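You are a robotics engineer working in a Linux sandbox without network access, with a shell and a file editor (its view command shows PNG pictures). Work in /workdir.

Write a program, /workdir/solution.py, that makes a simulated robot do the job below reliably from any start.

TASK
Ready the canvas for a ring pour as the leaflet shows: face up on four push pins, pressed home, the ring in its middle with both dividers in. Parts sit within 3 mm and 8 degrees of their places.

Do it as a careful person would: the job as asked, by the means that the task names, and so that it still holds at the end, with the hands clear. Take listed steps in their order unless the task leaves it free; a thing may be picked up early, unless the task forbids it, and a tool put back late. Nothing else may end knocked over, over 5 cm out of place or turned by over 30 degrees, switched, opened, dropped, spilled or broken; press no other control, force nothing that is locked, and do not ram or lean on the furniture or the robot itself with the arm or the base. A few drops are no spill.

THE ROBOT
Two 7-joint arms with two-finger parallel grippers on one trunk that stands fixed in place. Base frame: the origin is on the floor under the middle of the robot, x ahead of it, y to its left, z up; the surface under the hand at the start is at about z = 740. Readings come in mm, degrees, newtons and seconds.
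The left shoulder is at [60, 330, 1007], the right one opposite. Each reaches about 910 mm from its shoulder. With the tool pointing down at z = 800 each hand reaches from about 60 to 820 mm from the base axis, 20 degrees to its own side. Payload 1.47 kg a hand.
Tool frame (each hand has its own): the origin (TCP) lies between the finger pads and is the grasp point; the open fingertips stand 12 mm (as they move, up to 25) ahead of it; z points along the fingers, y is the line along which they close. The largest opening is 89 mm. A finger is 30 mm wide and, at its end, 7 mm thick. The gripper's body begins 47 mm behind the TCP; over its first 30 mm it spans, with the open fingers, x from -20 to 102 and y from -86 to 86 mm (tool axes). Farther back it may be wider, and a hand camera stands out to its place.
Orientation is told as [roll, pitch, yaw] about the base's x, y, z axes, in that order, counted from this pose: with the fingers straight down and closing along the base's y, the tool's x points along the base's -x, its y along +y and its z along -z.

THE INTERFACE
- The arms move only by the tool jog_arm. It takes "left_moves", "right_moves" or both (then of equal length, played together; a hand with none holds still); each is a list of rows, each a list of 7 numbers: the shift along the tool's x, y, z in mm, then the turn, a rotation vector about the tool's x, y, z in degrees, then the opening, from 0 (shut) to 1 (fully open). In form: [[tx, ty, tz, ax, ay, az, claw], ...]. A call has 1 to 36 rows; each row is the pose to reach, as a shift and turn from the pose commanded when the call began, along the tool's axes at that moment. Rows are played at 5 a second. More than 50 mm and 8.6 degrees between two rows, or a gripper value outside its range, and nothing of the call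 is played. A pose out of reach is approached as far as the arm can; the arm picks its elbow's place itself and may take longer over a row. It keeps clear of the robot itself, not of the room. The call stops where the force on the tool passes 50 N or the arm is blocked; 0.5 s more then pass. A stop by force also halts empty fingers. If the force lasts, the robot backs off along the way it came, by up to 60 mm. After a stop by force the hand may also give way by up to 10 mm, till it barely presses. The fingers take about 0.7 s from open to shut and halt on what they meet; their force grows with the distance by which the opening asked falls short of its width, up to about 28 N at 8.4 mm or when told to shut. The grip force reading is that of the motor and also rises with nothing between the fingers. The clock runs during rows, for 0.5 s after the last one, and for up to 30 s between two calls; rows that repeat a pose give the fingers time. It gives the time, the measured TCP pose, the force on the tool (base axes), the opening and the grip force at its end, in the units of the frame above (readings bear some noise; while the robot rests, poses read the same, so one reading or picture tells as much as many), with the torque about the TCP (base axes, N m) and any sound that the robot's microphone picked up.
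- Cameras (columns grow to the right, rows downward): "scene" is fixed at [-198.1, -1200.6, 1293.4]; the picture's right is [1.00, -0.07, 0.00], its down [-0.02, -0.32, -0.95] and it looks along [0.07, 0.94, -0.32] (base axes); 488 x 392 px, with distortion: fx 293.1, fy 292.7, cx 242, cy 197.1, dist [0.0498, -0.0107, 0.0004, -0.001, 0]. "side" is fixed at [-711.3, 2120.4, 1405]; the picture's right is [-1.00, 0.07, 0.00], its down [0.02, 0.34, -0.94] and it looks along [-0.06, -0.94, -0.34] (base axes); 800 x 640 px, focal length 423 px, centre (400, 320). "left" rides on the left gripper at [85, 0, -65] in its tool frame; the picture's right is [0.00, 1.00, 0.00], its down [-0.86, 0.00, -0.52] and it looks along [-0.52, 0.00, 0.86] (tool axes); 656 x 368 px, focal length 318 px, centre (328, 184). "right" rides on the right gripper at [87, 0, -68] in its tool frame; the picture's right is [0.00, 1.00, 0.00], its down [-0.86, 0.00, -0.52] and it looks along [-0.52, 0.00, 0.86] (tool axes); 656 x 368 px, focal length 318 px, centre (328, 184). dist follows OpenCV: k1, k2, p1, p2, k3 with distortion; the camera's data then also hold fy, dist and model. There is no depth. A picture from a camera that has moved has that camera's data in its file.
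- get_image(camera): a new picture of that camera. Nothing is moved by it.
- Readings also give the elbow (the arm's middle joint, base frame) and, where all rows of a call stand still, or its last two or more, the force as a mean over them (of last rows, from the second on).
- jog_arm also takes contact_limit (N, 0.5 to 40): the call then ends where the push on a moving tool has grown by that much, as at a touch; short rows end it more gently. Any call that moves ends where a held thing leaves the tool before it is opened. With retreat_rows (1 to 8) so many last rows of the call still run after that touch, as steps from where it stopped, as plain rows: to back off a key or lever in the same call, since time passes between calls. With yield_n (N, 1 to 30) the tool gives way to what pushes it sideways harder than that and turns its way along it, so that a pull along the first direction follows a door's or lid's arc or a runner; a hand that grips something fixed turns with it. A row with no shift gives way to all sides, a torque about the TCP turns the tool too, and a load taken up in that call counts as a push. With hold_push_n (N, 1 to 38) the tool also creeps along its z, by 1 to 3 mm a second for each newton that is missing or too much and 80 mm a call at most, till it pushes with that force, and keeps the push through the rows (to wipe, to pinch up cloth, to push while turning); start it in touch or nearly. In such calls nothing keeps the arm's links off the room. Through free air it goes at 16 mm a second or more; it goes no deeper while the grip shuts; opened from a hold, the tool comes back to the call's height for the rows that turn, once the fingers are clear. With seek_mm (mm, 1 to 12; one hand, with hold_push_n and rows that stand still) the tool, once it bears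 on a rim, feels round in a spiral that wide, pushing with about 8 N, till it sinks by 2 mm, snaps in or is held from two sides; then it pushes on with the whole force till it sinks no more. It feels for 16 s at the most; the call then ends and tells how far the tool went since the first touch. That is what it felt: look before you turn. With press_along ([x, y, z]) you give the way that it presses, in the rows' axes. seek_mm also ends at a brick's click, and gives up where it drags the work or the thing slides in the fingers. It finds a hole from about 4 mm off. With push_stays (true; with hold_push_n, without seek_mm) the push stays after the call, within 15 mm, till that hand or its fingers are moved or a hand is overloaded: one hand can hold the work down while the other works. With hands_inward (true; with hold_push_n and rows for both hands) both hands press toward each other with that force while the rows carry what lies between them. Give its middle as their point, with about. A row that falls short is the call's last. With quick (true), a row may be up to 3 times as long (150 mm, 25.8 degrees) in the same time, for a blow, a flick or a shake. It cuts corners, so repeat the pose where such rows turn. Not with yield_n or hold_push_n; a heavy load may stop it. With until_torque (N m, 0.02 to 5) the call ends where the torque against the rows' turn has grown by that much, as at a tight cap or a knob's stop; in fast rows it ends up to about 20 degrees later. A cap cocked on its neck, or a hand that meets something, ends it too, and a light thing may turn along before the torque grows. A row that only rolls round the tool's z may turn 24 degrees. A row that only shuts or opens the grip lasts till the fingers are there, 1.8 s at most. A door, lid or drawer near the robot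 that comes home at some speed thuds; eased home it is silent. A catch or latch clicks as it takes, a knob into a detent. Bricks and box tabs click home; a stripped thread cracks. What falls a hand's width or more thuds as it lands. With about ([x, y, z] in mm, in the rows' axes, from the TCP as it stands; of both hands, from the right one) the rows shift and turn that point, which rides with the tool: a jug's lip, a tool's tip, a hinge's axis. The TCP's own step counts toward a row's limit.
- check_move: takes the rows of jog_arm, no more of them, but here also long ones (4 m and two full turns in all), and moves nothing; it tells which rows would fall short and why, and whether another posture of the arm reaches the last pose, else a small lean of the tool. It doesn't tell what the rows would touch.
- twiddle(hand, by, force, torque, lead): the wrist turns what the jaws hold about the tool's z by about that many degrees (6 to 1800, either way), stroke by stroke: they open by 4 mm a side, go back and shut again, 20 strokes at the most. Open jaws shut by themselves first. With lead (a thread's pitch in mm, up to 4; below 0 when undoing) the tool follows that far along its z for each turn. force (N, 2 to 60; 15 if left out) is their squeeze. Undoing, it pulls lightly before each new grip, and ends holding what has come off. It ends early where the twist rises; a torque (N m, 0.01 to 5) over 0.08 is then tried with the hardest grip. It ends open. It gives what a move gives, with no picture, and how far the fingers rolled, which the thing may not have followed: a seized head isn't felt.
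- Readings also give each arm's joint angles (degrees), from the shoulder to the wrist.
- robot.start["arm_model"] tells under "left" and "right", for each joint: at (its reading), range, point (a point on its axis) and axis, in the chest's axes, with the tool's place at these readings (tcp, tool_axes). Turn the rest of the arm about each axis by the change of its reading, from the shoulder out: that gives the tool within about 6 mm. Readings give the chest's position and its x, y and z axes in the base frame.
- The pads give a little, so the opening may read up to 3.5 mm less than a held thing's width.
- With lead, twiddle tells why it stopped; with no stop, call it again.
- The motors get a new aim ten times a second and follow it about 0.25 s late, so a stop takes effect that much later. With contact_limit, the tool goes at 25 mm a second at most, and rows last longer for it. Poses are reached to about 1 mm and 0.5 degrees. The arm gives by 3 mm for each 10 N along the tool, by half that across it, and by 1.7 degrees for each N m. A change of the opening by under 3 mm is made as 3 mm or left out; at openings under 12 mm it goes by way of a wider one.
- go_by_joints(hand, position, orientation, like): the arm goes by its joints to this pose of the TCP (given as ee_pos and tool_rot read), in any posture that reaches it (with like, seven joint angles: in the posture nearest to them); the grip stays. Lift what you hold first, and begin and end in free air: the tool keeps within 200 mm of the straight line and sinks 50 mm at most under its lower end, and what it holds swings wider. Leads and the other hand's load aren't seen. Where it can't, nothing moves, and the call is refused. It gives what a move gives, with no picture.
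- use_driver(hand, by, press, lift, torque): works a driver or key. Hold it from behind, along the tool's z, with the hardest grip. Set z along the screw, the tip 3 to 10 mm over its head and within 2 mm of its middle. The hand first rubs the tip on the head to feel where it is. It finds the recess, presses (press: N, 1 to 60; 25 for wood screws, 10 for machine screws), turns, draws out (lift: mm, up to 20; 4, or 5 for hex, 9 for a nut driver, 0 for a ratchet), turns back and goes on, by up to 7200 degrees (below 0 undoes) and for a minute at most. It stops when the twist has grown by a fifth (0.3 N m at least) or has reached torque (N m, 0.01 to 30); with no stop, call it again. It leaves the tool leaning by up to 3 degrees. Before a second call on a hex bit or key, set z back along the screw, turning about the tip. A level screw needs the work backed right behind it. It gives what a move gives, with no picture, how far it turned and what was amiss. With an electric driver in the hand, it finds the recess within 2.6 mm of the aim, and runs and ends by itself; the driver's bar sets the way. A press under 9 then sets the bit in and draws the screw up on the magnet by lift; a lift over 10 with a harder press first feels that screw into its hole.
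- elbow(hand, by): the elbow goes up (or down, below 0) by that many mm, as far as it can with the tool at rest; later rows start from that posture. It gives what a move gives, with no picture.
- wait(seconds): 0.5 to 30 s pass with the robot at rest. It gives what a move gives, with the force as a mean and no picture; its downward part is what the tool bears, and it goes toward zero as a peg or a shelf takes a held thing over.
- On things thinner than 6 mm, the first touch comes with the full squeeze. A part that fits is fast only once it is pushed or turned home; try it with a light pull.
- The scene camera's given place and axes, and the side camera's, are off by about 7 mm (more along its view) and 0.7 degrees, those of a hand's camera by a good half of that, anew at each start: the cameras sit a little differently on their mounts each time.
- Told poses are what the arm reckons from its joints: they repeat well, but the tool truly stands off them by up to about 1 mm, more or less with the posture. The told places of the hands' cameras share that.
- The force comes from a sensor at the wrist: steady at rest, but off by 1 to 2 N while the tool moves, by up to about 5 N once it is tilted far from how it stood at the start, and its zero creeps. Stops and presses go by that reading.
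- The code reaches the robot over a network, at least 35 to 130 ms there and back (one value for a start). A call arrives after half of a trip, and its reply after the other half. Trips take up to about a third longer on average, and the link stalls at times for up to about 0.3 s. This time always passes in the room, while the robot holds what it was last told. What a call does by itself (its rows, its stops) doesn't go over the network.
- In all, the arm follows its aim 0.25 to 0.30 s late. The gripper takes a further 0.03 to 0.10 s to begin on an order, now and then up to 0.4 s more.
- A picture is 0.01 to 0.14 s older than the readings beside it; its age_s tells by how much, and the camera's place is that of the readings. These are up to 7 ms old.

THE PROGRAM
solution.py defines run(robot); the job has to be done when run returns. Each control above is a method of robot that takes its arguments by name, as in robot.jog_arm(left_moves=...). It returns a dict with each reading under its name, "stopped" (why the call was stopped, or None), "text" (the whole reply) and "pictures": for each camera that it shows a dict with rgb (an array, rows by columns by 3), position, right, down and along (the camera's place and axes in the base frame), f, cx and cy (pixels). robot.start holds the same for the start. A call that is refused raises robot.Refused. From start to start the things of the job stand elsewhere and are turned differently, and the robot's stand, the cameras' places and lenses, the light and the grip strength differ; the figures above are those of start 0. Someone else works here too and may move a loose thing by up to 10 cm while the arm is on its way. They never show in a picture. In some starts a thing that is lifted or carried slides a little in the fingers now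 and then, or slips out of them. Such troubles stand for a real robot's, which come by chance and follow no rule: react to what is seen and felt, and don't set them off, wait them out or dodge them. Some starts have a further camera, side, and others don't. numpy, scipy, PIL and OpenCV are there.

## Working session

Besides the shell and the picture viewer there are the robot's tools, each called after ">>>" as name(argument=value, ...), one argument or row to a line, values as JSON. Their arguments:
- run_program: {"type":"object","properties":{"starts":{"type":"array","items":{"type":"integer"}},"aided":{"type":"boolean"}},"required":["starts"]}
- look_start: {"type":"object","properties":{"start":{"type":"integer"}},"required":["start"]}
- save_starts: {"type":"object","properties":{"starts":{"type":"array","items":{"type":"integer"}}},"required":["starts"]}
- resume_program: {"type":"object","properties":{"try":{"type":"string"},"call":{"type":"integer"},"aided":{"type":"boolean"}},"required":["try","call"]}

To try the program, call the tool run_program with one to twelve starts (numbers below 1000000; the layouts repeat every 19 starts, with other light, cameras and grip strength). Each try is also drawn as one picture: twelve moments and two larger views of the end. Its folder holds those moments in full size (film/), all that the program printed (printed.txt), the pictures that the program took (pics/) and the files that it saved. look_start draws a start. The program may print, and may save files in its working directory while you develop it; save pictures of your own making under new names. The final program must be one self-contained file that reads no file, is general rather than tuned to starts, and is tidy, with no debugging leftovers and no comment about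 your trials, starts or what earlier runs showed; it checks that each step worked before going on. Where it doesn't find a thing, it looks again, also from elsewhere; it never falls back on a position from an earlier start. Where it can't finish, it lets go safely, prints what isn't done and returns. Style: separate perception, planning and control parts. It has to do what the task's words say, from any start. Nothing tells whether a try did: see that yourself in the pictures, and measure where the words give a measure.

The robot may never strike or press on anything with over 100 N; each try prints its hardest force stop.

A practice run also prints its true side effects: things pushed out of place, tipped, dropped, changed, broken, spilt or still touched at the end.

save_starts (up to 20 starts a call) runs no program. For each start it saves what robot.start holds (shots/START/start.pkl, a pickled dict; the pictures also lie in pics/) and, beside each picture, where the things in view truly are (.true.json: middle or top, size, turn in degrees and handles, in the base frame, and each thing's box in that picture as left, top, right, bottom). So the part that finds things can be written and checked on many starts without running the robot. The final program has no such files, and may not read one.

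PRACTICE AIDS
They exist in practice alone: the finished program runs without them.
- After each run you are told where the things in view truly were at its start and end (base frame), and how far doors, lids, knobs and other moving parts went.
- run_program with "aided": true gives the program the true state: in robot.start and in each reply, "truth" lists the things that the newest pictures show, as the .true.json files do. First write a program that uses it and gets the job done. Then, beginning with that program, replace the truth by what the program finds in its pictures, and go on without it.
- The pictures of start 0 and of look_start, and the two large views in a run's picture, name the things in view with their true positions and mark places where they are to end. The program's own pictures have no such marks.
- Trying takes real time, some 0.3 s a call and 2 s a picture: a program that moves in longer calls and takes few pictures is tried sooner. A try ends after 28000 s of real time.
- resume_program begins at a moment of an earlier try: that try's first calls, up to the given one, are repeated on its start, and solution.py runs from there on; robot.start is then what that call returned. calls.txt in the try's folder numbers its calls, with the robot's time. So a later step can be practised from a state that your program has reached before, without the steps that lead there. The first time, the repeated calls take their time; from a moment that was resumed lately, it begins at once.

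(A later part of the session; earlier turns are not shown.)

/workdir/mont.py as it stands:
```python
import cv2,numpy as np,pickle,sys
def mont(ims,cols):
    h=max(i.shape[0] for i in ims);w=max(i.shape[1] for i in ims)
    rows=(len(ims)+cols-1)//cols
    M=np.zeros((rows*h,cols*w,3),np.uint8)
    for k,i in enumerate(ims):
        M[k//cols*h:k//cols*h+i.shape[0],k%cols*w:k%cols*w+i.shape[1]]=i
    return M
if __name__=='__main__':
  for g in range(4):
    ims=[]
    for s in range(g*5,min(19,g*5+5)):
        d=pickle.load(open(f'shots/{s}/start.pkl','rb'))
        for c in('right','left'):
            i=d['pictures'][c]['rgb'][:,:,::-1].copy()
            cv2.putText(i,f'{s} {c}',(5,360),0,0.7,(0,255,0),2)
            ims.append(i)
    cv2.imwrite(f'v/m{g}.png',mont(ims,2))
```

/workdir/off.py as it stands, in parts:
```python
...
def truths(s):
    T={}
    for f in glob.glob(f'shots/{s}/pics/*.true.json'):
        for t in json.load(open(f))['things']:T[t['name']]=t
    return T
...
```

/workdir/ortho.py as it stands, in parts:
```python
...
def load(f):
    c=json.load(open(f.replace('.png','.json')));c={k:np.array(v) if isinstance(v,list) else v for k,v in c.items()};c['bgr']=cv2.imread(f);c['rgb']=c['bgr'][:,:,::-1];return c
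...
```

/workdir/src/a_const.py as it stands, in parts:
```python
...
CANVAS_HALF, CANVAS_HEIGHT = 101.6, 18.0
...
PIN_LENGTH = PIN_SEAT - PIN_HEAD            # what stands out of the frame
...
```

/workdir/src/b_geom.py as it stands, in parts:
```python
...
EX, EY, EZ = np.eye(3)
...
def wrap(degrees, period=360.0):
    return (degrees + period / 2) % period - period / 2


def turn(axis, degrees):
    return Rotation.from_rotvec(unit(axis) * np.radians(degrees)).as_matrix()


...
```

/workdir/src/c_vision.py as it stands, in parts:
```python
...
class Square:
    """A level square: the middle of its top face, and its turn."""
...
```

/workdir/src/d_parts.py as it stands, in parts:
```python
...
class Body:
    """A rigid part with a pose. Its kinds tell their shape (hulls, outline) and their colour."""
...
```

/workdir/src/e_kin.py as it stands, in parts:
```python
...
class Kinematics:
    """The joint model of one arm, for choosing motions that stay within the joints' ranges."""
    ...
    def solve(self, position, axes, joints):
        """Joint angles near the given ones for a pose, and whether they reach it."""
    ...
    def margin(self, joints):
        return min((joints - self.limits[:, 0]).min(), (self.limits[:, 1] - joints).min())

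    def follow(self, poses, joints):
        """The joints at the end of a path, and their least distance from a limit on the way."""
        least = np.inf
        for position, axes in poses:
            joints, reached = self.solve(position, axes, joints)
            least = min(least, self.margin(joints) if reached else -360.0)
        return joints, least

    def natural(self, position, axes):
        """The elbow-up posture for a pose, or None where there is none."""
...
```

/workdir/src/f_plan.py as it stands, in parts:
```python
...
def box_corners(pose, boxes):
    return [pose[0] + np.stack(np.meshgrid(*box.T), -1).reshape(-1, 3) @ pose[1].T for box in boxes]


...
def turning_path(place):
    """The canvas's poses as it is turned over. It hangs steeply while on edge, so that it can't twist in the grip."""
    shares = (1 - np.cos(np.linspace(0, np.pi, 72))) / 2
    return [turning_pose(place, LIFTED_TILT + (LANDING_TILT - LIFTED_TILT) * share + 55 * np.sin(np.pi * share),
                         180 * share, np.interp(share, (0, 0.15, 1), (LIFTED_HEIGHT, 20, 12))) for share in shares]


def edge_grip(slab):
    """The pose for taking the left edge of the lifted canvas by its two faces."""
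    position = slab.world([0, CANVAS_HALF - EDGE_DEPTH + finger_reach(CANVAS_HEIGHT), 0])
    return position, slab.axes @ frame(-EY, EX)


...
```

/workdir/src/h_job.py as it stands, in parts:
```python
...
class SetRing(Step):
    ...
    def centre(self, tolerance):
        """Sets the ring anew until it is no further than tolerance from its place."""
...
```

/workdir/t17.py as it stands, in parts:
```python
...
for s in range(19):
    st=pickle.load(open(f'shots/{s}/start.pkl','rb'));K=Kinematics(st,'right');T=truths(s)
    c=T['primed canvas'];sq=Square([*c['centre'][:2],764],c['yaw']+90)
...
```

```bash
cd /workdir && sed -n 1,400p src/h_job.py
```

```text
# ======================================================================================
# Control: both arms, and looking with them
# ======================================================================================

class Cell:
    """The two arms and what they know of the scene."""

    def __init__(self, robot):
        self.left, self.right = self.arms = Arm(robot, "left"), Arm(robot, "right")
        self.left.other, self.right.other = self.right, self.left
        self.scene = None

    def park(self, arm, centre=None):
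        """Takes an arm out of the other one's way."""
        centre = self.scene.board.centre if centre is None else centre
        if arm.side * (arm.position[1] - centre[1]) < 400 or arm.position[2] < 1000:
            arm.rise(950)
            arm.unwind(np.array([380.0, centre[1] + arm.side * 430, 1060.0]), tool_axes(180, 10))

    def overview(self, arm, centre, aside):
        """A picture from straight above a place to the arm's own side of centre."""
        arm.rise(950)
        arm.opening = FULL_OPENING
        arm.unwind(*camera_pose([max(centre[0] + 20, 440), centre[1] + arm.side * aside, BOARD_Z], 430, tool_axes(180, 31)))
        return arm.view()

    def overviews(self, arm, asides=(170, 290, 50, -120)):
        """Pictures of the board from above, from one place after another."""
        self.park(arm.other)
        for aside in asides:
            yield self.overview(arm, self.scene.board.centre, aside)

    def close_views(self, arm, target, distance, pitch):
        self.park(arm.other)
        arm.rise(950 if self.scene.face_up else TRAVEL_Z)
        arm.opening = FULL_OPENING
        return [arm.look(*pose) for pose in plan_views(arm.kinematics, self.scene, target, distance, pitch)]

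    def track_frame(self, views):
        """Brings the place of the face-down canvas up to date. Tells whether the views show it."""
        scene = self.scene
        square, share = fit_square(views, scene.canvas, frame_edges, (10, 4, 3))
        if share < 0.2:
            score, rough = spot_frame(views[0])
            if score < 0.65:
                return False
            rough.yaw = scene.canvas.yaw + wrap(rough.yaw - scene.canvas.yaw, 90)
            square, share = fit_square(views, rough, frame_edges, (10, 4, 3))
        log("frame", square.centre, square.yaw, share)
        if share >= 0.2:
            scene.canvas = square
        return share >= 0.2

    def find_canvas(self):
        """Finds the canvas, whichever way up it lies."""
        scene = self.scene
        for view in self.overviews(self.right, (0, 120, -100)):
            for face_up, spot, edges in ((False, spot_frame, frame_edges), (True, spot_face, face_edges)):
                score, rough = spot(view)
                square, share = fit_square([view], rough, edges, (8, 4, 3))
                log("canvas", face_up, score, square.centre, square.yaw, share)
                if score > 0.65 and share > 0.5:
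                    scene.canvas, scene.face_up = square, face_up
                    return
        raise Miss("the canvas wasn't found lying flat")

    def track_ring(self, views, names=()):
        """Brings the ring's place and turn up to date, and gives those of the named dividers that are in it."""
        old = self.scene.ring
        ring = old.triangulate(views, 8, firm=(2, *Ring.UPRIGHT))
        log("ring", ring.centre, round(ring.support, 2), ring.groove_yaw(views))
        if ring.support < 0.4:
            raise Miss("the ring is no longer where it was seen")
        ring.centre[2] = self.scene.floor(ring.centre) + RING_HEIGHT
        plates = [plate for plate in (spot_fitted(views, name, ring) for name in names) if plate]
        if plates:
            yaw = bearing(plates[-1].axes[:, 0])
        else:
            yaw = bearing(old.axes[:, 0]) if self.scene.fitted and not names else ring.groove_yaw(views)
        self.scene.ring = ring.placed(ring.centre, turn(EZ, yaw))
        return [plate.name for plate in plates]

    def inspect(self):
        """Measures the face-up canvas and the ring on it, and sees which dividers are in."""
        scene, arm = self.scene, self.right
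        self.park(self.left)
        arm.rise(950)
        arm.opening = FULL_OPENING
        views = [arm.look(*camera_pose(scene.canvas.point(0, 0, 20), distance, tool_axes(yaw, pitch)))
                 for distance, yaw, pitch in ((250, 180, 31), (230, 130, 0))]
        canvas, share = fit_square(views, scene.canvas, face_edges, (8, 4, 3))
        log("face", canvas.centre, canvas.yaw, share)
        if share < 0.5:
            raise Miss("the canvas is no longer where it was seen")
        scene.canvas = canvas
        scene.fitted = self.track_ring(views, DIVIDER_TURNS)

    def confirm(self, arm, part, name):
        """A last look at a part from just above it, before the fingers go down."""
        score, seen = part.match(arm.view(), 12)
        log("last look", score, seen.centre - part.centre)
        if score < 0.45 or np.linalg.norm(seen.centre - part.centre) > 4.0:
            raise Miss(f"{name} has been moved")

    def measure_held(self, arm, views):
        """Measures anew how a part sits in the fingers, in which it may have slid or turned."""
        part = arm.held
        best = part.triangulate(views, 8)
        for angle in (-12, 12, -25, 25, -40, 40):
            if best.support > 0.6:
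                break
            spin = turn(arm.axes[:, 1], angle)
            turned = part.placed(part.middle + spin @ (part.centre - part.middle), spin @ part.axes)
            best = max(best, turned.triangulate(views, 14), key=lambda fit: fit.support)
        old = arm.load
        if best.support < 0.35:
            log("held? ", best.support)
            raise Miss(f"what the {arm.name} hand holds wasn't seen")
        arm.take(best)
        log("held", arm.name, arm.load.centre, arm.load.axes[:, 2], "change", arm.load.centre - old.centre, rotvec(arm.load.axes @ old.axes.T), round(best.support, 2))

    def carry(self, arm, position, axes, radius):
        """Takes the hand's load to above a pose, low over the things, so that it wouldn't fall far."""
        points, begin = self.scene.obstacles(), arm.aim
        route, underside = low_route(points, arm.held.middle, position + axes @ arm.load.middle, radius,
                                     BOARD_Z + 2 * PIN_RADIUS)
        height = max(position[2], arm.position[2] + underside - arm.held.surface()[:, 2].min())
        log("carry", len(route), underside, height - arm.position[2])
        arm.rise(height, speed=50.0)
        for place in route[:-1]:
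            arm.move(at_height(place - begin[1] @ arm.load.middle, height), speed=70.0)
        arm.move(at_height(position, height), axes, speed=70.0)

    def free_hand(self, arm):
        """Opens a hand that holds nothing any longer, and draws it back."""
        arm.unload()
        arm.release(min(arm.width + 12, FULL_OPENING) if arm.opening < arm.width - 1 else arm.width)
        if arm.position[2] < 950:
            arm.shift(-45 * arm.axes[:, 2], speed=60.0)


# ======================================================================================
# Control: the steps of the job
# ======================================================================================

class Step:
    """A step of the job, which is tried anew after a miss."""

    ATTEMPTS = 5
    what = ""

    def __init__(self, cell):
        self.cell, self.left, self.right = cell, cell.left, cell.right

    @property
    def scene(self):
        return self.cell.scene

    def attempt(self):
        raise NotImplementedError

    def set_down(self, arm):
        """Puts what a hand holds in a safe place."""
        raise NotImplementedError

    def recover(self):
        """Leaves both hands empty and clear of the things."""
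        for arm in sorted(self.cell.arms, key=lambda arm: arm.holds):
            try:
                if arm.holds:
                    self.cell.park(arm.other)
                    self.set_down(arm)
                else:
                    self.cell.free_hand(arm)
            except Miss as miss:
                log("MISS in recovery", miss)
                continue

    def perform(self):
        """Gives None once the step is done, else why its last attempt failed."""
        for _ in range(self.ATTEMPTS):
            try:
                if any(arm.load is not None for arm in self.cell.arms):
                    self.recover()
                return self.attempt()
            except Miss as miss:
                reason = str(miss)
                log("MISS", miss); print("MISS", max(self.left.reply["time_s"], self.right.reply["time_s"]), miss); truth(self.left.robot, '')
                self.recover()
        return reason


class Survey(Step):
    """Finds the canvas, measures on it how each hand's camera sits, and finds what stands round it."""

    ATTEMPTS = 3
    what = "finding the things"

    def find_canvas(self):
        for aside in (200, 300, 120):
            views = [self.cell.overview(arm, (420, 0), aside) for arm in self.cell.arms]
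            score, rough = max((spot_frame(view) for view in views), key=lambda match: match[0])
            if score > 0.65:
                return rough
        raise Miss("the canvas wasn't found")

    def calibrate(self, rough):
        """Makes both arms and their cameras agree on where the canvas is, and gives it."""
        arms, pictures, own = self.cell.arms, [], []
        for arm in arms:
            self.cell.park(arm.other, rough.centre)
            views = [arm.look(*camera_pose(rough.centre, 280, tool_axes(yaw * arm.side, pitch, roll * arm.side)))
                     for yaw, pitch, roll in ((40, 10, 0), (100, 0, 0), (180, 28, 0), (270, 10, 0), (180, 20, 25))]
            square, share = fit_square(views, rough, frame_edges, (9, 4, 3), [arm.mount], (1, 1, 1, 1))
            log("calibrated", arm.name, square.centre, square.yaw, share, arm.mount.error)
            if share < 0.7:
                raise Miss("the canvas couldn't be measured")
            arm.mount.gains = white_balance(views, square)
            pictures.append(views)
            own.append(square)
        canvas = Square(at_height((own[0].centre + own[1].centre) / 2, rough.centre[2]), (own[0].yaw + own[1].yaw) / 2)
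        if gap(own[0].centre, own[1].centre) > 6:
            raise Miss("the canvas has been moved")
        for arm, views in zip(arms, pictures):
            square, share = fit_square(views, canvas, frame_edges, (6, 3), [arm.mount], (1, 1, 1, 0))
            log("calibrated", arm.name, square.centre, square.yaw, share, arm.mount.error)
            arm.correct(square.centre - canvas.centre)
        return canvas

    def attempt(self):
        cell = self.cell
        for arm in cell.arms:
            arm.rise(1100)
        canvas = self.calibrate(self.find_canvas())
        pickle.dump([(a.offset,a.mount.error,a.mount.gains) for a in cell.arms]+[canvas.centre,canvas.yaw],open('cal.pkl','wb')) # DEBUG
        cell.park(self.right, canvas.centre)
        for aside in (230, 130, 330):
            view = cell.overview(self.left, canvas.centre, aside)
            score, block = spot_block(view)
            if score > 0.8:
                break
        else:
            raise Miss("the board's block wasn't found")
        cell.scene = scene = Scene(canvas, fit_square([view], block, block_edges)[0])
        log("block", score, scene.block.centre, scene.block.yaw)
        for view in cell.overviews(self.right):
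            scene.ring = scene.ring or spot_ring(view, scene.board, BOARD_HALF)
            for name in DIVIDER_TURNS:
                plate = scene.dividers.get(name) or spot_divider(view, name, scene.board)
                if plate:
                    log(name, plate.centre, plate.support)
                    scene.dividers[name] = plate
            if scene.ring and len(scene.dividers) == 2:
                break
        scene.stands = [Square(at_height(plate.centre, BOARD_Z + STAND_HEIGHT), bearing(plate.axes[:, 0]))
                        for plate in scene.dividers.values()]


class SetPin(Step):
    """The left hand picks a pin and passes it to the right one, which presses it into a corner."""

    ATTEMPTS = 6

    def __init__(self, cell, corner):
        super().__init__(cell)
        self.corner = corner
        self.what = f"the pin at the {'far' if corner[0] > 0 else 'near'} {'left' if corner[1] > 0 else 'right'} corner"

    def attempt(self):
        if self.corner not in self.scene.filled:
            self.fetch()
            self.hand_over()
            self.insert()

    def find(self):
        """The loose pin that lies most freely, measured from close by."""
        scene = self.scene
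        for view in self.cell.overviews(self.left):
            self.cell.track_frame([view])
            spots = spot_pins(view, scene)
            if spots:
                break
        else:
            raise Miss("no loose pin was found")
        log("spots", spots)
        scene.loose = []
        fixed = cKDTree(scene.obstacles()[:, :2])
        return self.study(max(spots, key=lambda a: min([fixed.query(a[:2])[0], 40]
                                                       + [gap(a, b) - 12 for b in spots if b is not a])))

    def study(self, spot):
        """Measures the pin at a place, and with it its neighbours and the block."""
        scene = self.scene
        views = self.cell.close_views(self.left, spot, 190, 15)
        near = sorted((place for place in spot_pins(views[0], scene) if gap(place, spot) < 75), key=lambda p: gap(p, spot))
        scene.loose = [measure_loose_pin(views, place, scene.floor(place)) for place in near]
        for pin in scene.loose: log("pin", pin.centre, pin.axis, round(pin.support, 2))
        if not near or scene.loose[0].support < 0.4:
            raise Miss("a pin is no longer where it was seen")
        block, share = fit_square(views, scene.block, block_edges, (5, 3))
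        log("block", block.centre, block.yaw, share)
        if share > 0.4:
            scene.block = block
        return scene.loose[0]

    def pick(self, pin, grip):
        """Takes a pin in the left hand, after a last look from just above it."""
        arm = self.left
        position, axes = grip.pose
        arm.travel(position + 40 * EZ, axes, opening=45.0)
        self.cell.confirm(arm, pin, "a pin")
        arm.descend(grip, 22.0)
        arm.grip(0.0)
        if not arm.grips(grip.width) and not arm.grips(2 * PIN_PROFILE[0, 1]):
            raise Miss("the fingers missed a pin")
        arm.take(pin.placed(pin.centre - axes[:, 1] * ((pin.middle - arm.position) @ axes[:, 1]) * (grip.width < 25)))
        self.scene.loose.remove(pin)

    def set_down(self, arm):
        """Lays the held pin on a free part of the board, and gives the place."""
        (position, axes), place = laying_pose(arm, self.left, self.scene)
        if arm is self.left and arm.axes[2, 2] < -0.99:
            self.cell.carry(arm, position + 10 * EZ, axes, 45.0)
            arm.move(position + 10 * EZ, axes, speed=60.0)
        else:
            arm.travel(position + 10 * EZ, axes)
        arm.touch(-14 * EZ, 3.0)
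        arm.shift(0.5 * EZ)
        arm.release(arm.width + 14)
        arm.rise()
        return place

    def fetch(self):
        """Brings a pin into the left hand, head free; one in a tight spot is first laid elsewhere."""
        arm, pin = self.left, self.find()
        for _ in range(3):
            points = self.scene.obstacles(but=[pin])
            grip = best_grip(passing_grips(pin), arm.kinematics, points)
            if grip:
                log("passing grip", grip.opening, grip.cost)
                return self.pick(pin, grip)
            grip = best_grip(shifting_grips(pin), arm.kinematics, points, least=0.3)
            if grip is None:
                break
            log("shifting grip", grip.opening, grip.width, grip.cost, (grip.pose[0] - pin.centre) @ pin.axes)
            self.pick(pin, grip)
            pin = self.study(self.set_down(arm))
        raise Miss("there is no room to grip a pin")

    def hand_over(self):
        """The right hand takes the pin by its head, low over the hollow of the frame."""
        giver, taker = self.left, self.right
        slant, under = unit([0, 1, -1]), unit([0, -1, -1])
        giver.take(Pin(giver.held.centre, frame(giver.held.axis, giver.axes[:, 2])))
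        self.cell.carry(giver, *giver.pose_for(self.scene.canvas.centre, frame(EY, -EZ)), 45.0)
        giver.shift((self.scene.canvas.centre[2] + 45 - giver.held.centre[2]) * EZ, speed=60.0)
        giver.move(*giver.pose_for(self.scene.canvas.point(0, 0, 75), frame(slant, under)), speed=60.0)
        ahead = finger_reach(2 * PIN_RADIUS)
        taker.travel(giver.held.along(PIN_HEAD - ahead - 25), frame(slant, under), height=930, opening=32.0)
        self.cell.measure_held(giver, [giver.view(), taker.view()])
        pin = giver.held
        axes = frame(pin.axis, under)
        pads = np.concatenate(box_corners(giver.pose, gripper_boxes(giver.width)[[0, 4]]))
        depth = min(13.0, ((pads - pin.along(PIN_HEAD)) @ pin.axis).min() - 1.5)
        log("depth", depth)
        if depth < 5.0 or pin.axis @ slant < 0.8:
            raise Miss("the pin has slid in the fingers")
        taker.approach(pin.along(PIN_HEAD - ahead - 3), axes, pin.axis, (12.0, 5.0, 0.0))
        taker.touch(pin.along(PIN_HEAD - ahead + depth) - taker.position, 4.0, speed=15.0)
        taker.grip(0.0)
        if not taker.grips(2 * PIN_PROFILE[0, 1]):
            raise Miss("the right hand missed the pin's head")
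        taker.take(Pin(pin.centre, frame(pin.axis, under)))
        giver.release(36.0)
        giver.shift(-50 * giver.axes[:, 2], speed=80.0)

    def over_hole(self, height, aside=(0, 0)):
        """The right hand's pose that has the pin upright, with its tip that high over the hole."""
        return self.right.pose_for(self.scene.hole(self.corner) + [*aside, height + PIN_TIP], frame(-EZ, -EY))

    def measure(self):
        """Measures the frame and the held pin with both cameras. Gives the gap under the pin's flange."""
        arm, hole = self.right, self.scene.hole(self.corner)
        views = [arm.view(), self.left.view()]
        if not self.cell.track_frame(views) or gap(hole, self.scene.hole(self.corner)) > 15:
            raise Miss("the canvas has been moved")
        self.cell.measure_held(arm, views)
        arm.take(Pin(arm.held.centre, frame(arm.held.axis, arm.axes[:, 0])))
        return arm.held.along(PIN_SEAT)[2] - hole[2]

    def press(self, pose):
        """Pushes the pin straight down. Tells whether it went home."""
        arm, surface = self.right, self.scene.canvas.centre[2]
        arm.snapped, zero = False, arm.force[2]
        for _ in range(26):
            arm.bear_down(*pose, 1.8)
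            push, depth = arm.force[2] - zero, surface - arm.held.along(PIN_TIP)[2]
            if arm.snapped or push > 32 or (push > 9 and depth < 2):
                break
        log("pressed", push, depth, arm.snapped)
```

```bash
cd /workdir && sed -n 400,700p src/h_job.py
```

```text
        log("pressed", push, depth, arm.snapped)
        arm.unload()
        return arm.snapped or (depth > 8 and self.measure() < 1.5)

    def insert(self):
        """Brings the needle into the hole under both cameras' eyes, and presses the pin home."""
        scene, arm, watcher = self.scene, self.right, self.left
        watcher.travel(*camera_pose(scene.hole(self.corner) + 25 * EZ, 215, tool_axes(-90, -38)), opening=FULL_OPENING)
        arm.travel(*self.over_hole(14), height=845)
        for aside in ((0, 0), (0, 0), (1.5, 0), (-1.5, 0), (0, 1.5), (0, -1.5)):
            self.measure()
            if arm.load.axis[2] < 0.85:
                raise Miss("the pin has turned in the fingers")
            arm.approach(*self.over_hole(2.5, aside), -EZ, (7.0, 3.0, 0.0))
            log("tip off", arm.held.along(PIN_TIP) - scene.hole(self.corner))
            if self.press(self.over_hole(0, aside)):
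                break
            arm.shift(28 * EZ, speed=30.0)
        else:
            raise Miss("the pin didn't go home")
        scene.filled.append(self.corner)
        arm.release(32.0)
        arm.shift(45 * EZ, speed=60.0)


class TurnCanvas(Step):
    """The right hand lifts the canvas; the left one takes its edge, turns it over and stands it on its pins."""

    what = "turning the canvas face up"

    def lift(self, place):
        scene, arm = self.scene, self.right
        grip = best_grip(bar_grips(scene.canvas), arm.kinematics, scene.obstacles(but=[scene.canvas]))
        if grip is None:
            raise Miss("there is no room to grip the canvas")
        arm.travel(grip.pose[0] + 50 * EZ, grip.pose[1], opening=FULL_OPENING)
        seen = scene.canvas
        if not self.cell.track_frame([arm.view()]) or gap(seen.point(0, -HOLE_HALF), scene.canvas.point(0, -HOLE_HALF)) > 4:
            raise Miss("the canvas has been moved")
        arm.descend(grip, 22.0)
        arm.grip(0.0)
        if not arm.grips(grip.width):
            raise Miss("the fingers missed the frame")
        arm.take(Body(seen.point(0, 0, -CANVAS_HEIGHT / 2), seen.axes))
        arm.shift(40 * EZ, speed=40.0)
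        arm.move(*arm.pose_for(*turning_path(place)[0]), speed=40.0, spin=12.0)

    def hand_over(self):
        giver, taker = self.right, self.left
        position, axes = edge_grip(giver.held)
        taker.travel(position - 50 * axes[:, 2], axes, height=1000, opening=56.0)
        if taker.touch(50 * axes[:, 2], 5.0, speed=25.0):
            raise Miss("a finger met the canvas's edge")
        taker.grip(0.0)
        if not taker.grips(CANVAS_HEIGHT):
            raise Miss("the left hand missed the canvas's edge")
        taker.take(giver.held)
        giver.release(44.0)
        giver.shift(-60 * giver.axes[:, 2], speed=60.0)
        self.cell.park(giver)

    def stand(self, place):
        arm, poses = self.left, lowering_poses(place)
        position, axes, opening = poses[0]
        arm.move(position, axes, speed=15.0)
        arm.release(opening)
        arm.follow(poses[1:])
        arm.shift(14 * place.axes[:, 1], speed=15.0)
        arm.shift(-60 * arm.axes[:, 2], speed=50.0)

    def set_down(self, arm):
        place = canvas_place(self.scene)
        if arm is self.right:
            arm.move(*arm.pose_for(*turning_pose(place, 0, 0, 25)), speed=40.0, spin=12.0)
            arm.touch(-32 * EZ, 4.0, speed=15.0)
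            self.cell.free_hand(arm)
        else:
            self.stand(place)

    def attempt(self):
        self.cell.find_canvas()
        if not self.scene.face_up:
            place = canvas_place(self.scene)
            self.lift(place)
            self.hand_over()
            self.left.follow([self.left.pose_for(*pose) for pose in turning_path(place)])
            self.stand(place)
            self.cell.find_canvas()
        if not self.scene.face_up:
            raise Miss("the canvas lies face down")


class SetRing(Step):
    """Stands the ring in the middle of the canvas, its grooves square to the edges."""

    what = "standing the ring in the canvas's middle"

    def find(self):
        """Finds the canvas and the ring, which may stand on it or beside it."""
        scene = self.scene
        self.cell.find_canvas()
        for view in self.cell.overviews(self.right):
            ring = spot_ring(view, scene.canvas, CANVAS_HALF - 15) or spot_ring(view, scene.board, BOARD_HALF + 10)
            if ring:
                break
        else:
            raise Miss("the ring wasn't found")
        scene.ring = ring
        if scene.canvas.within(ring.centre, CANVAS_HALF):
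            self.cell.inspect()
        else:
            self.cell.track_ring(self.cell.close_views(self.right, ring.centre, 190, 25))

    def pick(self):
        scene, arm, ring = self.scene, self.right, self.scene.ring
        grip = best_grip(ring_grips(ring), arm.kinematics, scene.obstacles(but=[ring]))
        if grip is None:
            raise Miss("there is no room to grip the ring")
        arm.travel(grip.pose[0] + 60 * EZ, grip.pose[1], height=950, opening=FULL_OPENING)
        self.cell.confirm(arm, ring, "the ring")
        arm.descend(grip, 36.0)
        arm.close_on(ring, grip.width, "the ring")
        scene.ring = None

    def set_down(self, arm):
        """Carries the ring to the middle; one that is on the canvas already is barely lifted."""
        canvas, ring = self.scene.canvas, arm.held
        near = canvas.within(ring.centre, CANVAS_HALF)
        nearest = bearing(ring.axes[:, 0]) + wrap(canvas.yaw - bearing(ring.axes[:, 0]), 90)
        position, axes = easiest(arm, [arm.pose_for(canvas.point(0, 0, RING_HEIGHT), turn(EZ, nearest + angle))
                                       for angle in ((0,) if near else (0, 90, 180, 270))])
        if not near:
            self.cell.carry(arm, position, axes, RING_RADIUS + 18)
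        arm.rise(position[2] + 4, speed=20.0)
        arm.approach(position + 4 * EZ, axes, -EZ, (1.0, 0.0))
        arm.touch(-14 * EZ, 2.0)
        arm.settle(at_height(position, arm.position[2] + 0.8), axes)
        log("ring set", arm.held.centre - canvas.centre, arm.force)
        self.scene.ring = arm.held
        arm.release(2 * RING_RADIUS + 12)
        arm.shift(55 * EZ, speed=60.0)

    def centre(self, tolerance):
        """Sets the ring anew until it is no further than tolerance from its place."""
        if self.scene.ring is None or not self.scene.canvas.within(self.scene.ring.centre, CANVAS_HALF):
            self.find()
        for allowed in (tolerance, tolerance, 2.0, 2.3):
            if self.scene.ring_is_centred(allowed):
                return
            self.pick()
            self.set_down(self.right)
            self.cell.inspect()
        if not self.scene.ring_is_centred(2.6):
            raise Miss("the ring didn't come to stand in the middle")

    def recover(self):
        super().recover()
        self.scene.ring = None

    def attempt(self):
        self.centre(1.3)


class SetDivider(Step):
    """Takes a divider from its stand and lowers it into a pair of the ring's grooves."""

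    def __init__(self, cell, name):
        super().__init__(cell)
        self.name, self.what = name, f"putting the {name} divider in"
        self.stood = None

    def find(self):
        scene, arm = self.scene, self.right
        views = self.cell.overviews(arm, (110, 330, 0))
        plate = next(filter(None, (spot_divider(view, self.name, scene.board) for view in views)), None)
        if plate is None:
            raise Miss(f"the {self.name} divider wasn't found")
        views = [arm.look(*camera_pose(plate.centre, 210, tool_axes(yaw, 0))) for yaw in (130, 230)]
        scene.dividers[self.name] = plate = plate.triangulate(views, 10)
        log("plate", plate.centre, plate.axes[:, 0], plate.axes[:, 2], plate.support)
        if plate.support < 0.4:
            raise Miss(f"the {self.name} divider couldn't be measured")
        return plate

    def pick(self, plate):
        scene, arm = self.scene, self.right
        grip = best_grip(divider_grips(plate), arm.kinematics, scene.obstacles(but=[plate]))
        if grip is None:
            raise Miss("there is no room to grip a divider")
        arm.travel(grip.pose[0] + 35 * EZ, grip.pose[1], height=930, opening=grip.opening)
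        arm.descend(grip, 18.0)
        self.stood = Divider(self.name, plate.centre, frame(arm.axes[:, 2], arm.axes[:, 0]))
        arm.close_on(self.stood, grip.width, f"the {self.name} divider")
        del scene.dividers[self.name]
        arm.shift(25 * EZ, speed=25.0)

    def set_down(self, arm):
        """Puts the divider back into its stand."""
        position, axes = arm.pose_for(self.stood.centre, self.stood.axes)
        arm.rise(935, speed=30.0)
        arm.travel(position + 30 * EZ, axes, height=935)
        arm.approach(position + 20 * EZ, axes, -EZ, (4.0, 0.0))
        arm.touch(-22 * EZ, 3.0)
        arm.release(16.0)
        arm.rise(930)
        self.scene.dividers[self.name] = self.stood

    def over_ring(self, height, name=None, aside=0.0):
        """The right hand's pose that has the divider that high over its seat, or over that of the one named."""
        seat = self.scene.divider_seat(name or self.name)
        return self.right.pose_for(seat.world([aside, 0, -height]), seat.axes)

    def measure(self):
        """Shows the divider's face to the left camera, just above the ring, and measures both."""
        arm, watcher = self.right, self.left
        position, axes = self.over_ring(DIVIDER_HEIGHT + 10, "teal")
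        arm.travel(position, axes, height=position[2], speed=100.0)
        watcher.travel(*camera_pose(self.scene.ring.centre + 30 * EZ, 235, tool_axes(-90, -38)), height=950, opening=FULL_OPENING)
        views = [arm.view(), watcher.view()]
        self.cell.measure_held(arm, views)
        self.cell.track_ring(views)

    def lower(self, aside):
        """Lowers the divider into the grooves by feel. Tells whether it came down on the canvas."""
        arm, seat = self.right, self.scene.divider_seat(self.name)
        arm.move(*self.over_ring(DIVIDER_HEIGHT + 10, aside=aside))
        first = (RING_HEIGHT if self.name == "pink" else DIVIDER_HEIGHT) + 2
        arm.approach(*self.over_ring(first, aside=aside), -EZ, (7.0, 3.0, 0.0))
        log("off", (arm.held.world([0, 0, 60]) - seat.centre) @ seat.axes, rotvec(arm.held.axes @ seat.axes.T))
        for height in (RING_HEIGHT + 2, 36, 24, 12, -3):
            position, axes = arm.steered(*self.over_ring(height, aside=aside))
            if arm.touch(position - arm.aim[0], 3.0, speed=15.0) and arm.touch(position - arm.aim[0], 4.0):
                break
        short = arm.held.centre[2] - seat.centre[2]
        log("short", short)
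        return short < 3.5

    def attempt(self):
        scene, arm = self.scene, self.right
        SetRing(self.cell).centre(2.6)
        if self.name in scene.fitted:
            return
        self.pick(self.find())
        for aside in (0.0, 0.0, 1.5, -1.5):
            self.measure()
            if self.lower(aside):
                break
            arm.rise(935, speed=30.0)
        else:
            raise Miss(f"the {self.name} divider didn't go into its grooves")
        arm.release(16.0)
        arm.shift(40 * EZ, speed=60.0)
        self.cell.inspect()
        if self.name not in scene.fitted:
            raise Miss(f"the {self.name} divider wasn't seen in its grooves")

    def recover(self):
        super().recover()
        self.scene.ring = None


class CheckRing(SetRing):
    """Sets the ring right if the dividers have shifted it, and makes sure that both are in."""

    what = "checking the ring and its dividers"

    def attempt(self):
        self.centre(1.6)
        if len(self.scene.fitted) < 2:
            raise Miss("a divider isn't in its grooves")
```

```bash
cd /workdir && grep -h "left the tool" runs/01[34]*/trace.txt | cut -c1-420 | head -8; ls runs | tail -20; cat off.py | head -50
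```

```text
  [299.8] l n28  at [315.2, 98.6, 858.3] [-0.2, 0.2, 40.2] F [0.2, 0.5, -0.1] T [-0.07, 0.03, -0.01] w 0.0 19.0 q [40, -14, 1, 151, 0, 42, -98] lag  heard: thud | stopped in row 1 (left hand): the held thing left the tool; the commanded pose is now the measured one
  [546.9] l n28  at [548.7, 140.2, 800.7] [0.0, -0.1, 109.3] F [0.2, -0.1, -0.2] T [0.01, 0.06, 0.01] w 0.0 19.6 q [-1, 25, 24, 115, -15, 42, -38] lag  stopped in row 25 (left hand): the held thing left the tool; the commanded pose is now the measured one
  [534.9] l n36  at [463.6, -122.7, 996.0] [-4.6, -22.1, -78.6] F [0.2, -0.3, 0.0] T [0.03, 0.04, 0.01] w 0.0 19.5 q [95, 27, -64, 97, 48, 63, 117] lag  stopped in row 4 (left hand): the held thing left the tool; the commanded pose is now the measured one
  [140.1] l n25  at [501.8, 175.7, 798.5] [-0.2, 0.0, -126.4] F [-0.2, 0.4, 0.1] T [-0.07, -0.04, -0.01] w 0.0 21.8 q [14, 15, 4, 128, -2, 36, 74] lag  stopped in row 13 (left hand): the held thing left the tool; the commanded pose is now the measured one
  [483.1] l n27  at [293.5, -45.4, 799.4] [0.0, 0.8, 84.7] F [-0.8, 0.3, -0.3] T [-0.06, -0.12, -0.02] w 0.0 21.5 q [36, 11, 21, 134, -6, 33, -32] lag  stopped in row 12 (left hand): the held thing left the tool; the commanded pose is now the measured one
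  [607.8] r n7  at [420.3, -100.7, 816.7] [-14.3, 0.4, -179.5] F [-0.5, -0.2, 0.0] T [0.05, -0.05, -0.01] w 0.0 22.6 q [20, 3, 9, 142, 25, 28, 7] lag  stopped in row 7 (right hand): the held thing left the tool; the commanded pose is now the measured one
  [665.4] l n36  at [422.9, 90.5, 873.6] [-69.4, -7.9, -2.7] F [-0.3, -0.1, -0.5] T [-0.03, -0.03, -0.03] w 0.0 22.6 q [7, 9, -1, 143, 85, 69, 111] lag  heard: thud | stopped in row 27 (left hand): the held thing left the tool; the commanded pose is now the measured one
  [730.6] r n5  at [336.4, -295.1, 836.9] [0.2, 0.4, -165.0] F [-0.2, -0.1, 0.7] T [0.03, -0.04, 0.02] w 45.2 0.1 q [20, -26, -14, 165, -10, 40, 0] lag  stopped in row 5 (right hand): the held thing left the tool; the commanded pose is now the measured one
011_start0
012_start0
013_start1
013_start2
013_start3
013_start4
013_start5
013_start6
014_start10
014_start11
014_start12
014_start13
014_start14
014_start15
014_start16
014_start17
014_start18
014_start7
014_start8
014_start9
import json,glob,os,sys,time
for f in ['a_head','a_const','b_geom','c_vision','d_parts','d_ring','e_kin','f_plan']:
    if os.path.exists(f'/workdir/src/{f}.py'): exec(compile(open(f'/workdir/src/{f}.py').read(),f,'exec'))
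from mont import mont
def log(*a): pass
np.set_printoptions(suppress=True,linewidth=200,precision=2)
def loadpic(f):
    c=json.load(open(f.replace('.png','.json')));c['rgb']=cv2.imread(f)[:,:,::-1].copy();return c
def runviews(d,mounts=None):
    mounts=mounts or {'left':Mount(),'right':Mount()}
    out=[]
    for f in sorted(glob.glob(d+'/pics/*.png')):
        n=f.split('_')[-1][:-4]
        if n in mounts and not f.split('/')[-1].startswith('000'):
            v=View(loadpic(f),mounts[n]);v.name=f.split('/')[-1];out.append(v)
    return out,mounts
def bgr(v): return np.ascontiguousarray(v.rgb[:,:,::-1]).astype(np.uint8)
def calib(V,k0=2,n=5):
    sq=max((spot_frame(v) for v in V[:2]),key=lambda m:m[0])[1];out={}
    for nm,vs in (('left',V[k0:k0+n]),('right',V[k0+n:k0+2*n])):
        out[nm],sh=fit_square(vs,sq,frame_edges,(9,4,3),[vs[0].mount],(1,1,1,1));vs[0].mount.gains=white_balance(vs,out[nm])
    for v in V:
        sh=np.log(cv2.GaussianBlur(v.rgb,(0,0),0.7)*v.mount.gains+8);v.red=sh[...,0]-sh[...,1];v.blue=sh[...,2]-sh[...,1]
        v.told_position[2]-=out['left' if 'left' in v.name else 'right'].centre[2]-764
    return out
def drawpin(v,pin,sc=5,size=45):
    c=np.round(v.project(pin.middle)).astype(int)-size
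    im=cv2.warpAffine(bgr(v),np.float32([[sc,0,-sc*c[0]],[0,sc,-sc*c[1]]]),(int(2*size*sc),)*2,flags=cv2.INTER_CUBIC)
    im=(255*(im/255.)**.7).astype(np.uint8)
    pts,f,n,g=pin.edges(v,2)
    for p in v.project(pin.outline(v.position)[0]): cv2.circle(im,tuple(np.round((p-c)*sc).astype(int)),1,(0,255,0),-1)
    for p in f[g]: cv2.circle(im,tuple(np.round((p-c)*sc).astype(int)),1,(255,255,0),-1)
    if isinstance(pin,Pin): cv2.circle(im,tuple(np.round((v.project(pin.along(PIN_TIP))-c)*sc).astype(int)),3,(0,255,255),1)
    return im
def truths(s):
    T={}
    for f in glob.glob(f'shots/{s}/pics/*.true.json'):
        for t in json.load(open(f))['things']:T[t['name']]=t
    return T
import pickle
def calviews(d):
    c=pickle.load(open(d+'/cal.pkl','rb'));M={};O={}
    for n,(off,err,g) in zip(('left','right'),c[:2]):
        M[n]=Mount();M[n].error=err;M[n].gains=g;O[n]=off
    V={}
    for f in sorted(glob.glob(d+'/pics/*.png')):
        k,n=f.split('/')[-1][:-4].split('_')
        if n in M and int(k): V[int(k)]=View(loadpic(f),M[n],O[n])
    return V,Square(c[2],c[3])
```

```bash
cd /workdir && cp -r src src_bak2 && cat > t19.py <<'E'
from off import *
def tp(place,tilt,swivel,height):
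    axes=place.axes@turn(EZ,swivel)
    middle=place.centre+72*np.sin(np.radians(tilt))**2*axes[:,1]
    axes=axes@turn(EX,tilt)
    box = [[-CANVAS_HALF, -CANVAS_HALF, -CANVAS_HEIGHT / 2], [CANVAS_HALF, CANVAS_HALF, CANVAS_HEIGHT / 2 + PIN_LENGTH]]
    return middle+(height-box_corners((0.0,axes),np.array([box]))[0][:,2].min())*EZ,axes
for s in range(19):
    st=pickle.load(open(f'shots/{s}/start.pkl','rb'));T=truths(s)
    c=[t for n,t in T.items() if 'canvas' in n][0]
    K=Kinematics(st,'left')
    place=Square([c['centre'][0]-10,c['centre'][1],746],wrap(c['yaw'],90))
    out=[]
    for sg in (1,-1):
        keys=[(t,0) for t in np.linspace(15,110,20)]+[(110,sg*p) for p in np.linspace(0,180,37)]+[(t,180) for t in np.linspace(110,168,15)]
        poses=[edge_grip(Body(*tp(place,t,p,12))) for t,p in keys]
        q=K.natural(*poses[0]); ms=[];qs=[]
        for p in poses:
            q,ok=K.solve(*p,q); ms.append(K.margin(q) if ok else -360); qs.append(q)
        k=int(np.argmin(ms))
        out.append(f"{sg}: {min(ms):.0f} at {keys[k][0]:.0f},{keys[k][1]:.0f} q {np.round(qs[k]).astype(int)} q7 {qs[0][6]:.0f}->{qs[-1][6]:.0f}")
    old=[edge_grip(Body(*p)) for p in turning_path(place)]
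    print(s,place.centre[:2],round(place.yaw),'|'.join(out),'old',round(K.follow(old,K.natural(*old[0]))[1]))
print(K.limits)
E
python t19.py
```

```text
0 [412. -10.] 0 1: -33 at 110,180 q [ 30  -1  11 123  21  46 208] q7 -73->107|-1: -78 at 168,180 q [  10   22   -8  142   90   81 -253] q7 -73->-253 old 35
1 [462.  90.] 0 1: -18 at 110,180 q [ 15  -3  12 125  24  52 193] q7 -69->111|-1: -75 at 168,180 q [   3   29  -17  130   78   91 -250] q7 -69->-250 old 45
2 [462.  40.] 0 1: -24 at 110,180 q [ 27   1   5 120  22  50 199] q7 -69->111|-1: -74 at 168,180 q [  -2   27   -4  132   81   83 -249] q7 -69->-249 old 44
3 [455. -21.] 1 1: -32 at 110,180 q [ 41   6  -3 114  21  48 207] q7 -69->111|-1: -75 at 168,180 q [  -9   26   13  134   87   72 -250] q7 -69->-250 old 43
4 [455.  82.] -1 1: -18 at 110,180 q [ 15  -4  13 125  24  52 193] q7 -69->111|-1: -75 at 168,180 q [   5   29  -18  130   78   91 -250] q7 -69->-250 old 44
5 [462. -60.] 0 1: -33 at 110,180 q [ 53  12 -12 107  23  50 208] q7 -68->112|-1: -73 at 168,180 q [ -22   32   33  131   86   61 -248] q7 -68->-248 old 42
6 [ 506. -128.] 1 1: -360 at 110,10 q [ 51  62 -12  22  -1 114  55] q7 -63->189|-1: -40 at 168,180 q [ -46   81   73  126   30   12 -215] q7 -63->-215 old 37
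7 [460.   2.] 0 1: -29 at 110,180 q [ 37   5   0 116  21  49 204] q7 -69->111|-1: -74 at 168,180 q [  -7   27    7  133   84   76 -249] q7 -69->-249 old 44
8 [404. -71.] 0 1: -40 at 110,180 q [ 47   6   0 116  19  45 215] q7 -72->108|-1: -79 at 168,180 q [  -1   22   14  141   97   70 -254] q7 -72->-254 old 36
9 [503.  -3.] 0 1: -25 at 110,180 q [ 46  12 -13 107  25  53 200] q7 -65->115|-1: -68 at 168,180 q [ -24   35   27  124   77   66 -243] q7 -65->-243 old 49
10 [ 456. -101.] 0 1: -35 at 110,180 q [ 61  17 -18 101  25  51 210] q7 -68->113|-1: -74 at 168,180 q [ -35   45   55  130   82   43 -249] q7 -68->-249 old 37
11 [ 453. -163.] 0 1: -360 at 110,20 q [ 54  63  -7  18  -1 118  70] q7 -67->113|-1: -34 at 168,180 q [ -45   88   75  133   20    1 -209] q7 -67->-209 old 32
12 [412. -10.] 0 1: -33 at 110,180 q [ 30  -1  11 123  21  46 208] q7 -73->107|-1: -78 at 168,180 q [  10   22   -8  142   90   81 -253] q7 -73->-253 old 35
13 [462. -60.] 0 1: -33 at 110,180 q [ 53  12 -12 107  23  50 208] q7 -68->112|-1: -73 at 168,180 q [ -22   32   33  131   86   61 -248] q7 -68->-248 old 42
14 [458. -75.] 1 1: -35 at 110,180 q [ 55  13 -13 106  23  49 210] q7 -68->112|-1: -75 at 168,180 q [ -25   34   39  132   88   56 -250] q7 -68->-250 old 39
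15 [451.  85.] 0 1: -19 at 110,180 q [ 13  -5  15 126  24  51 194] q7 -70->110|-1: -76 at 168,180 q [   7   29  -21  132   79   92 -251] q7 -70->-251 old 43
16 [462. -60.] 0 1: -33 at 110,180 q [ 53  12 -12 107  23  50 208] q7 -68->112|-1: -73 at 168,180 q [ -22   32   33  131   86   61 -248] q7 -68->-248 old 42
17 [412. -10.] 0 1: -33 at 110,180 q [ 30  -1  11 123  21  46 208] q7 -73->107|-1: -78 at 168,180 q [  10   22   -8  142   90   81 -253] q7 -73->-253 old 35
18 [462.  90.] 0 1: -18 at 110,180 q [ 15  -3  12 125  24  52 193] q7 -69->111|-1: -75 at 168,180 q [   3   29  -17  130   78   91 -250] q7 -69->-250 old 45
[[-175.  175.]
 [-116.  118.]
 [-175.  175.]
 [  -3.  181.]
 [-175.  175.]
 [ -95.  178.]
 [-175.  175.]]
```

```bash
cd /workdir && cat > t19.py <<'E'
from off import *
from scipy.interpolate import PchipInterpolator
def tp(place,tilt,swivel,height):
    axes=place.axes@turn(EZ,swivel)
    middle=place.centre+72*np.sin(np.radians(tilt))**2*axes[:,1]
    axes=axes@turn(EX,tilt)
    box = [[-CANVAS_HALF, -CANVAS_HALF, -CANVAS_HEIGHT / 2], [CANVAS_HALF, CANVAS_HALF, CANVAS_HEIGHT / 2 + PIN_LENGTH]]
    return middle+(height-box_corners((0.0,axes),np.array([box]))[0][:,2].min())*EZ,axes
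paths={'a':[(15,0),(60,0),(90,12),(104,45),(110,100),(135,150),(168,180)],
       'b':[(15,0),(60,0),(90,15),(102,50),(112,100),(140,150),(168,180)],
       'c':[(15,0),(60,0),(90,10),(103,40),(110,90),(130,130),(155,165),(168,180)]}
for s in (0,1,3,5,6,8,9,10,11,14,15):
    st=pickle.load(open(f'shots/{s}/start.pkl','rb'));T=truths(s)
    c=[t for n,t in T.items() if 'canvas' in n][0]
    K=Kinematics(st,'left')
    place=Square([c['centre'][0]-20,c['centre'][1],746],wrap(c['yaw'],90))
    out=[]
    for nm,P in paths.items():
        P=np.array(P,float);L=np.r_[0,np.cumsum(np.linalg.norm(np.diff(P,axis=0),axis=1))]
        keys=np.column_stack([np.interp(np.linspace(0,L[-1],60),L,P[:,k]) for k in (0,1)])
        poses=[edge_grip(Body(*tp(place,t,p,12))) for t,p in keys]
        q=K.natural(*poses[0]); ms=[];qs=[]
        for p in poses:
            q,ok=K.solve(*p,q); ms.append(K.margin(q) if ok else -360); qs.append(q)
        k=int(np.argmin(ms));qs=np.array(qs)
        out.append(f"{nm}: {min(ms):.0f} at {keys[k][0]:.0f},{keys[k][1]:.0f} q4min {qs[:,3].min():.0f} q7max {qs[:,6].max():.0f} dq {np.abs(np.diff(qs,axis=0)).max():.0f}")
    print(s,place.centre[:2],' | '.join(out))
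E
python t19.py
```

```text
0 [402. -10.] a: 27 at 128,137 q4min 104 q7max 148 dq 8 | b: 30 at 129,131 q4min 102 q7max 145 dq 8 | c: 31 at 130,129 q4min 100 q7max 144 dq 8
1 [452.  90.] a: 34 at 133,145 q4min 104 q7max 141 dq 7 | b: 36 at 134,139 q4min 101 q7max 139 dq 7 | c: 38 at 132,133 q4min 99 q7max 137 dq 7
3 [445. -21.] a: 26 at 130,141 q4min 93 q7max 149 dq 8 | b: 29 at 132,135 q4min 91 q7max 146 dq 8 | c: 30 at 130,129 q4min 88 q7max 145 dq 8
5 [452. -60.] a: 24 at 130,141 q4min 84 q7max 151 dq 9 | b: 27 at 132,135 q4min 81 q7max 148 dq 9 | c: 29 at 130,129 q4min 78 q7max 146 dq 9
6 [ 496. -128.] a: 19 at 130,141 q4min 50 q7max 156 dq 9 | b: 21 at 132,135 q4min 46 q7max 154 dq 9 | c: 22 at 130,129 q4min 37 q7max 153 dq 9
8 [394. -71.] a: 22 at 126,133 q4min 95 q7max 153 dq 9 | b: 25 at 127,127 q4min 94 q7max 150 dq 9 | c: 27 at 130,129 q4min 91 q7max 148 dq 9
9 [493.  -3.] a: 28 at 133,145 q4min 82 q7max 147 dq 8 | b: 31 at 134,139 q4min 79 q7max 144 dq 8 | c: 33 at 132,133 q4min 76 q7max 142 dq 8
10 [ 446. -101.] a: 21 at 130,141 q4min 76 q7max 154 dq 9 | b: 25 at 132,135 q4min 74 q7max 150 dq 9 | c: 26 at 130,129 q4min 71 q7max 149 dq 9
11 [ 443. -163.] a: 17 at 128,137 q4min 57 q7max 158 dq 10 | b: 20 at 129,131 q4min 55 q7max 155 dq 10 | c: 21 at 130,129 q4min 51 q7max 154 dq 10
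14 [448. -75.] a: 23 at 130,141 q4min 82 q7max 152 dq 9 | b: 26 at 132,135 q4min 80 q7max 149 dq 9 | c: 27 at 130,129 q4min 77 q7max 148 dq 9
15 [441.  85.] a: 34 at 130,141 q4min 106 q7max 141 dq 7 | b: 36 at 134,139 q4min 103 q7max 139 dq 7 | c: 38 at 132,133 q4min 101 q7max 137 dq 7
```

```bash
cd /workdir && grep -h "^canvas" runs/014*/trace.txt | awk '{print $2, substr($3,1,4), substr($NF,1,4)}' | sort | uniq -c | awk '{printf "%s:%s/%s ", $2,$3,$4}'; echo; grep -h "^plate" runs/014*/trace.txt | awk '{printf "%s ", substr($NF,1,4)}'; echo; python - <<'E'
from off import *
for s in range(19):
    T=truths(s)
    c=[t for n,t in T.items() if 'canvas' in n][0]
    print(s, ' '.join(f"{n[:8]}:{np.round(np.array(t['centre'][:2])-c['centre'][:2]).astype(int)}" for n,t in T.items() if ('ring' in n or 'divider' in n) and 'stand' not in n))
E
```

```text
False:0.30/0.25 False:0.32/0.22 False:0.32/0.23 False:0.32/0.27 False:0.32/0.29 False:0.33/0.05 False:0.33/0.11 False:0.33/0.12 False:0.33/0.13 False:0.34/0.25 False:0.35/0.0 False:0.35/0.25 False:0.36/0.15 False:0.36/0.19 False:0.36/0.20 False:0.37/0.04 False:0.37/0.05 False:0.37/0.06 False:0.38/0.01 False:0.38/0.02 False:0.39/0.02 False:0.39/0.04 False:0.39/0.05 False:0.39/0.06 False:0.39/0.08 False:0.81/0.88 False:0.82/0.88 False:0.83/0.88 False:0.84/0.88 True:0.98/0.58 True:0.98/0.59 True:0.98/0.94 True:0.98/1.0 True:0.99/0.63 True:0.99/1.0 
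0.93 0.88 0.81 0.94 0.88 0.91 0.96 0.88 0.93 0.93 0.97 0.95 0.95 0.92 0.92 0.86 0.94 0.95 0.96 0.91 0.94 0.93 0.28 0.30 0.93 0.93 
0 pouring :[-135 -203] pink div:[  41 -190] teal div:[  41 -260]
1 pouring :[-132 -242] pink div:[  41 -190] teal div:[  41 -260]
2 pouring :[-108 -265] pink div:[  41 -190] teal div:[  41 -260]
3 pouring :[  -6 -316] pink div:[  42 -190] teal div:[  43 -260]
4 pouring :[-141 -242] pink div:[  39 -191] teal div:[  38 -261]
5 pouring :[ -39 -219] pink div:[  41 -190] teal div:[  41 -260]
6 pouring :[  42 -350] pink div:[  43 -189] teal div:[  44 -259]
7 pouring :[-125 -177] pink div:[  40 -190] teal div:[  40 -260]
8 pouring :[-111 -248] pink div:[  40 -190] teal div:[  40 -260]
9 pouring :[  22 -322] pink div:[  41 -190] teal div:[  41 -260]
10 pouring :[ -51 -272] pink div:[  41 -189] teal div:[  41 -259]
11 pouring :[-139 -257] pink div:[  39 -190] teal div:[  39 -260]
12 pouring :[ -85 -285] pink div:[  41 -190] teal div:[  41 -260]
13 pouring :[  70 -336] pink div:[  41 -190] teal div:[  41 -260]
14 pouring :[ 124 -252] pink div:[  42 -189] teal div:[  43 -259]
15 pouring :[-111 -279] pink div:[  40 -190] teal div:[  39 -260]
16 pouring :[ -34 -182] pink div:[  41 -190] teal div:[  41 -260]
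17 pouring :[ -53 -299] pink div:[  41 -190] teal div:[  41 -260]
18 pouring :[  98 -330] pink div:[  41 -190] teal div:[  41 -260]
```

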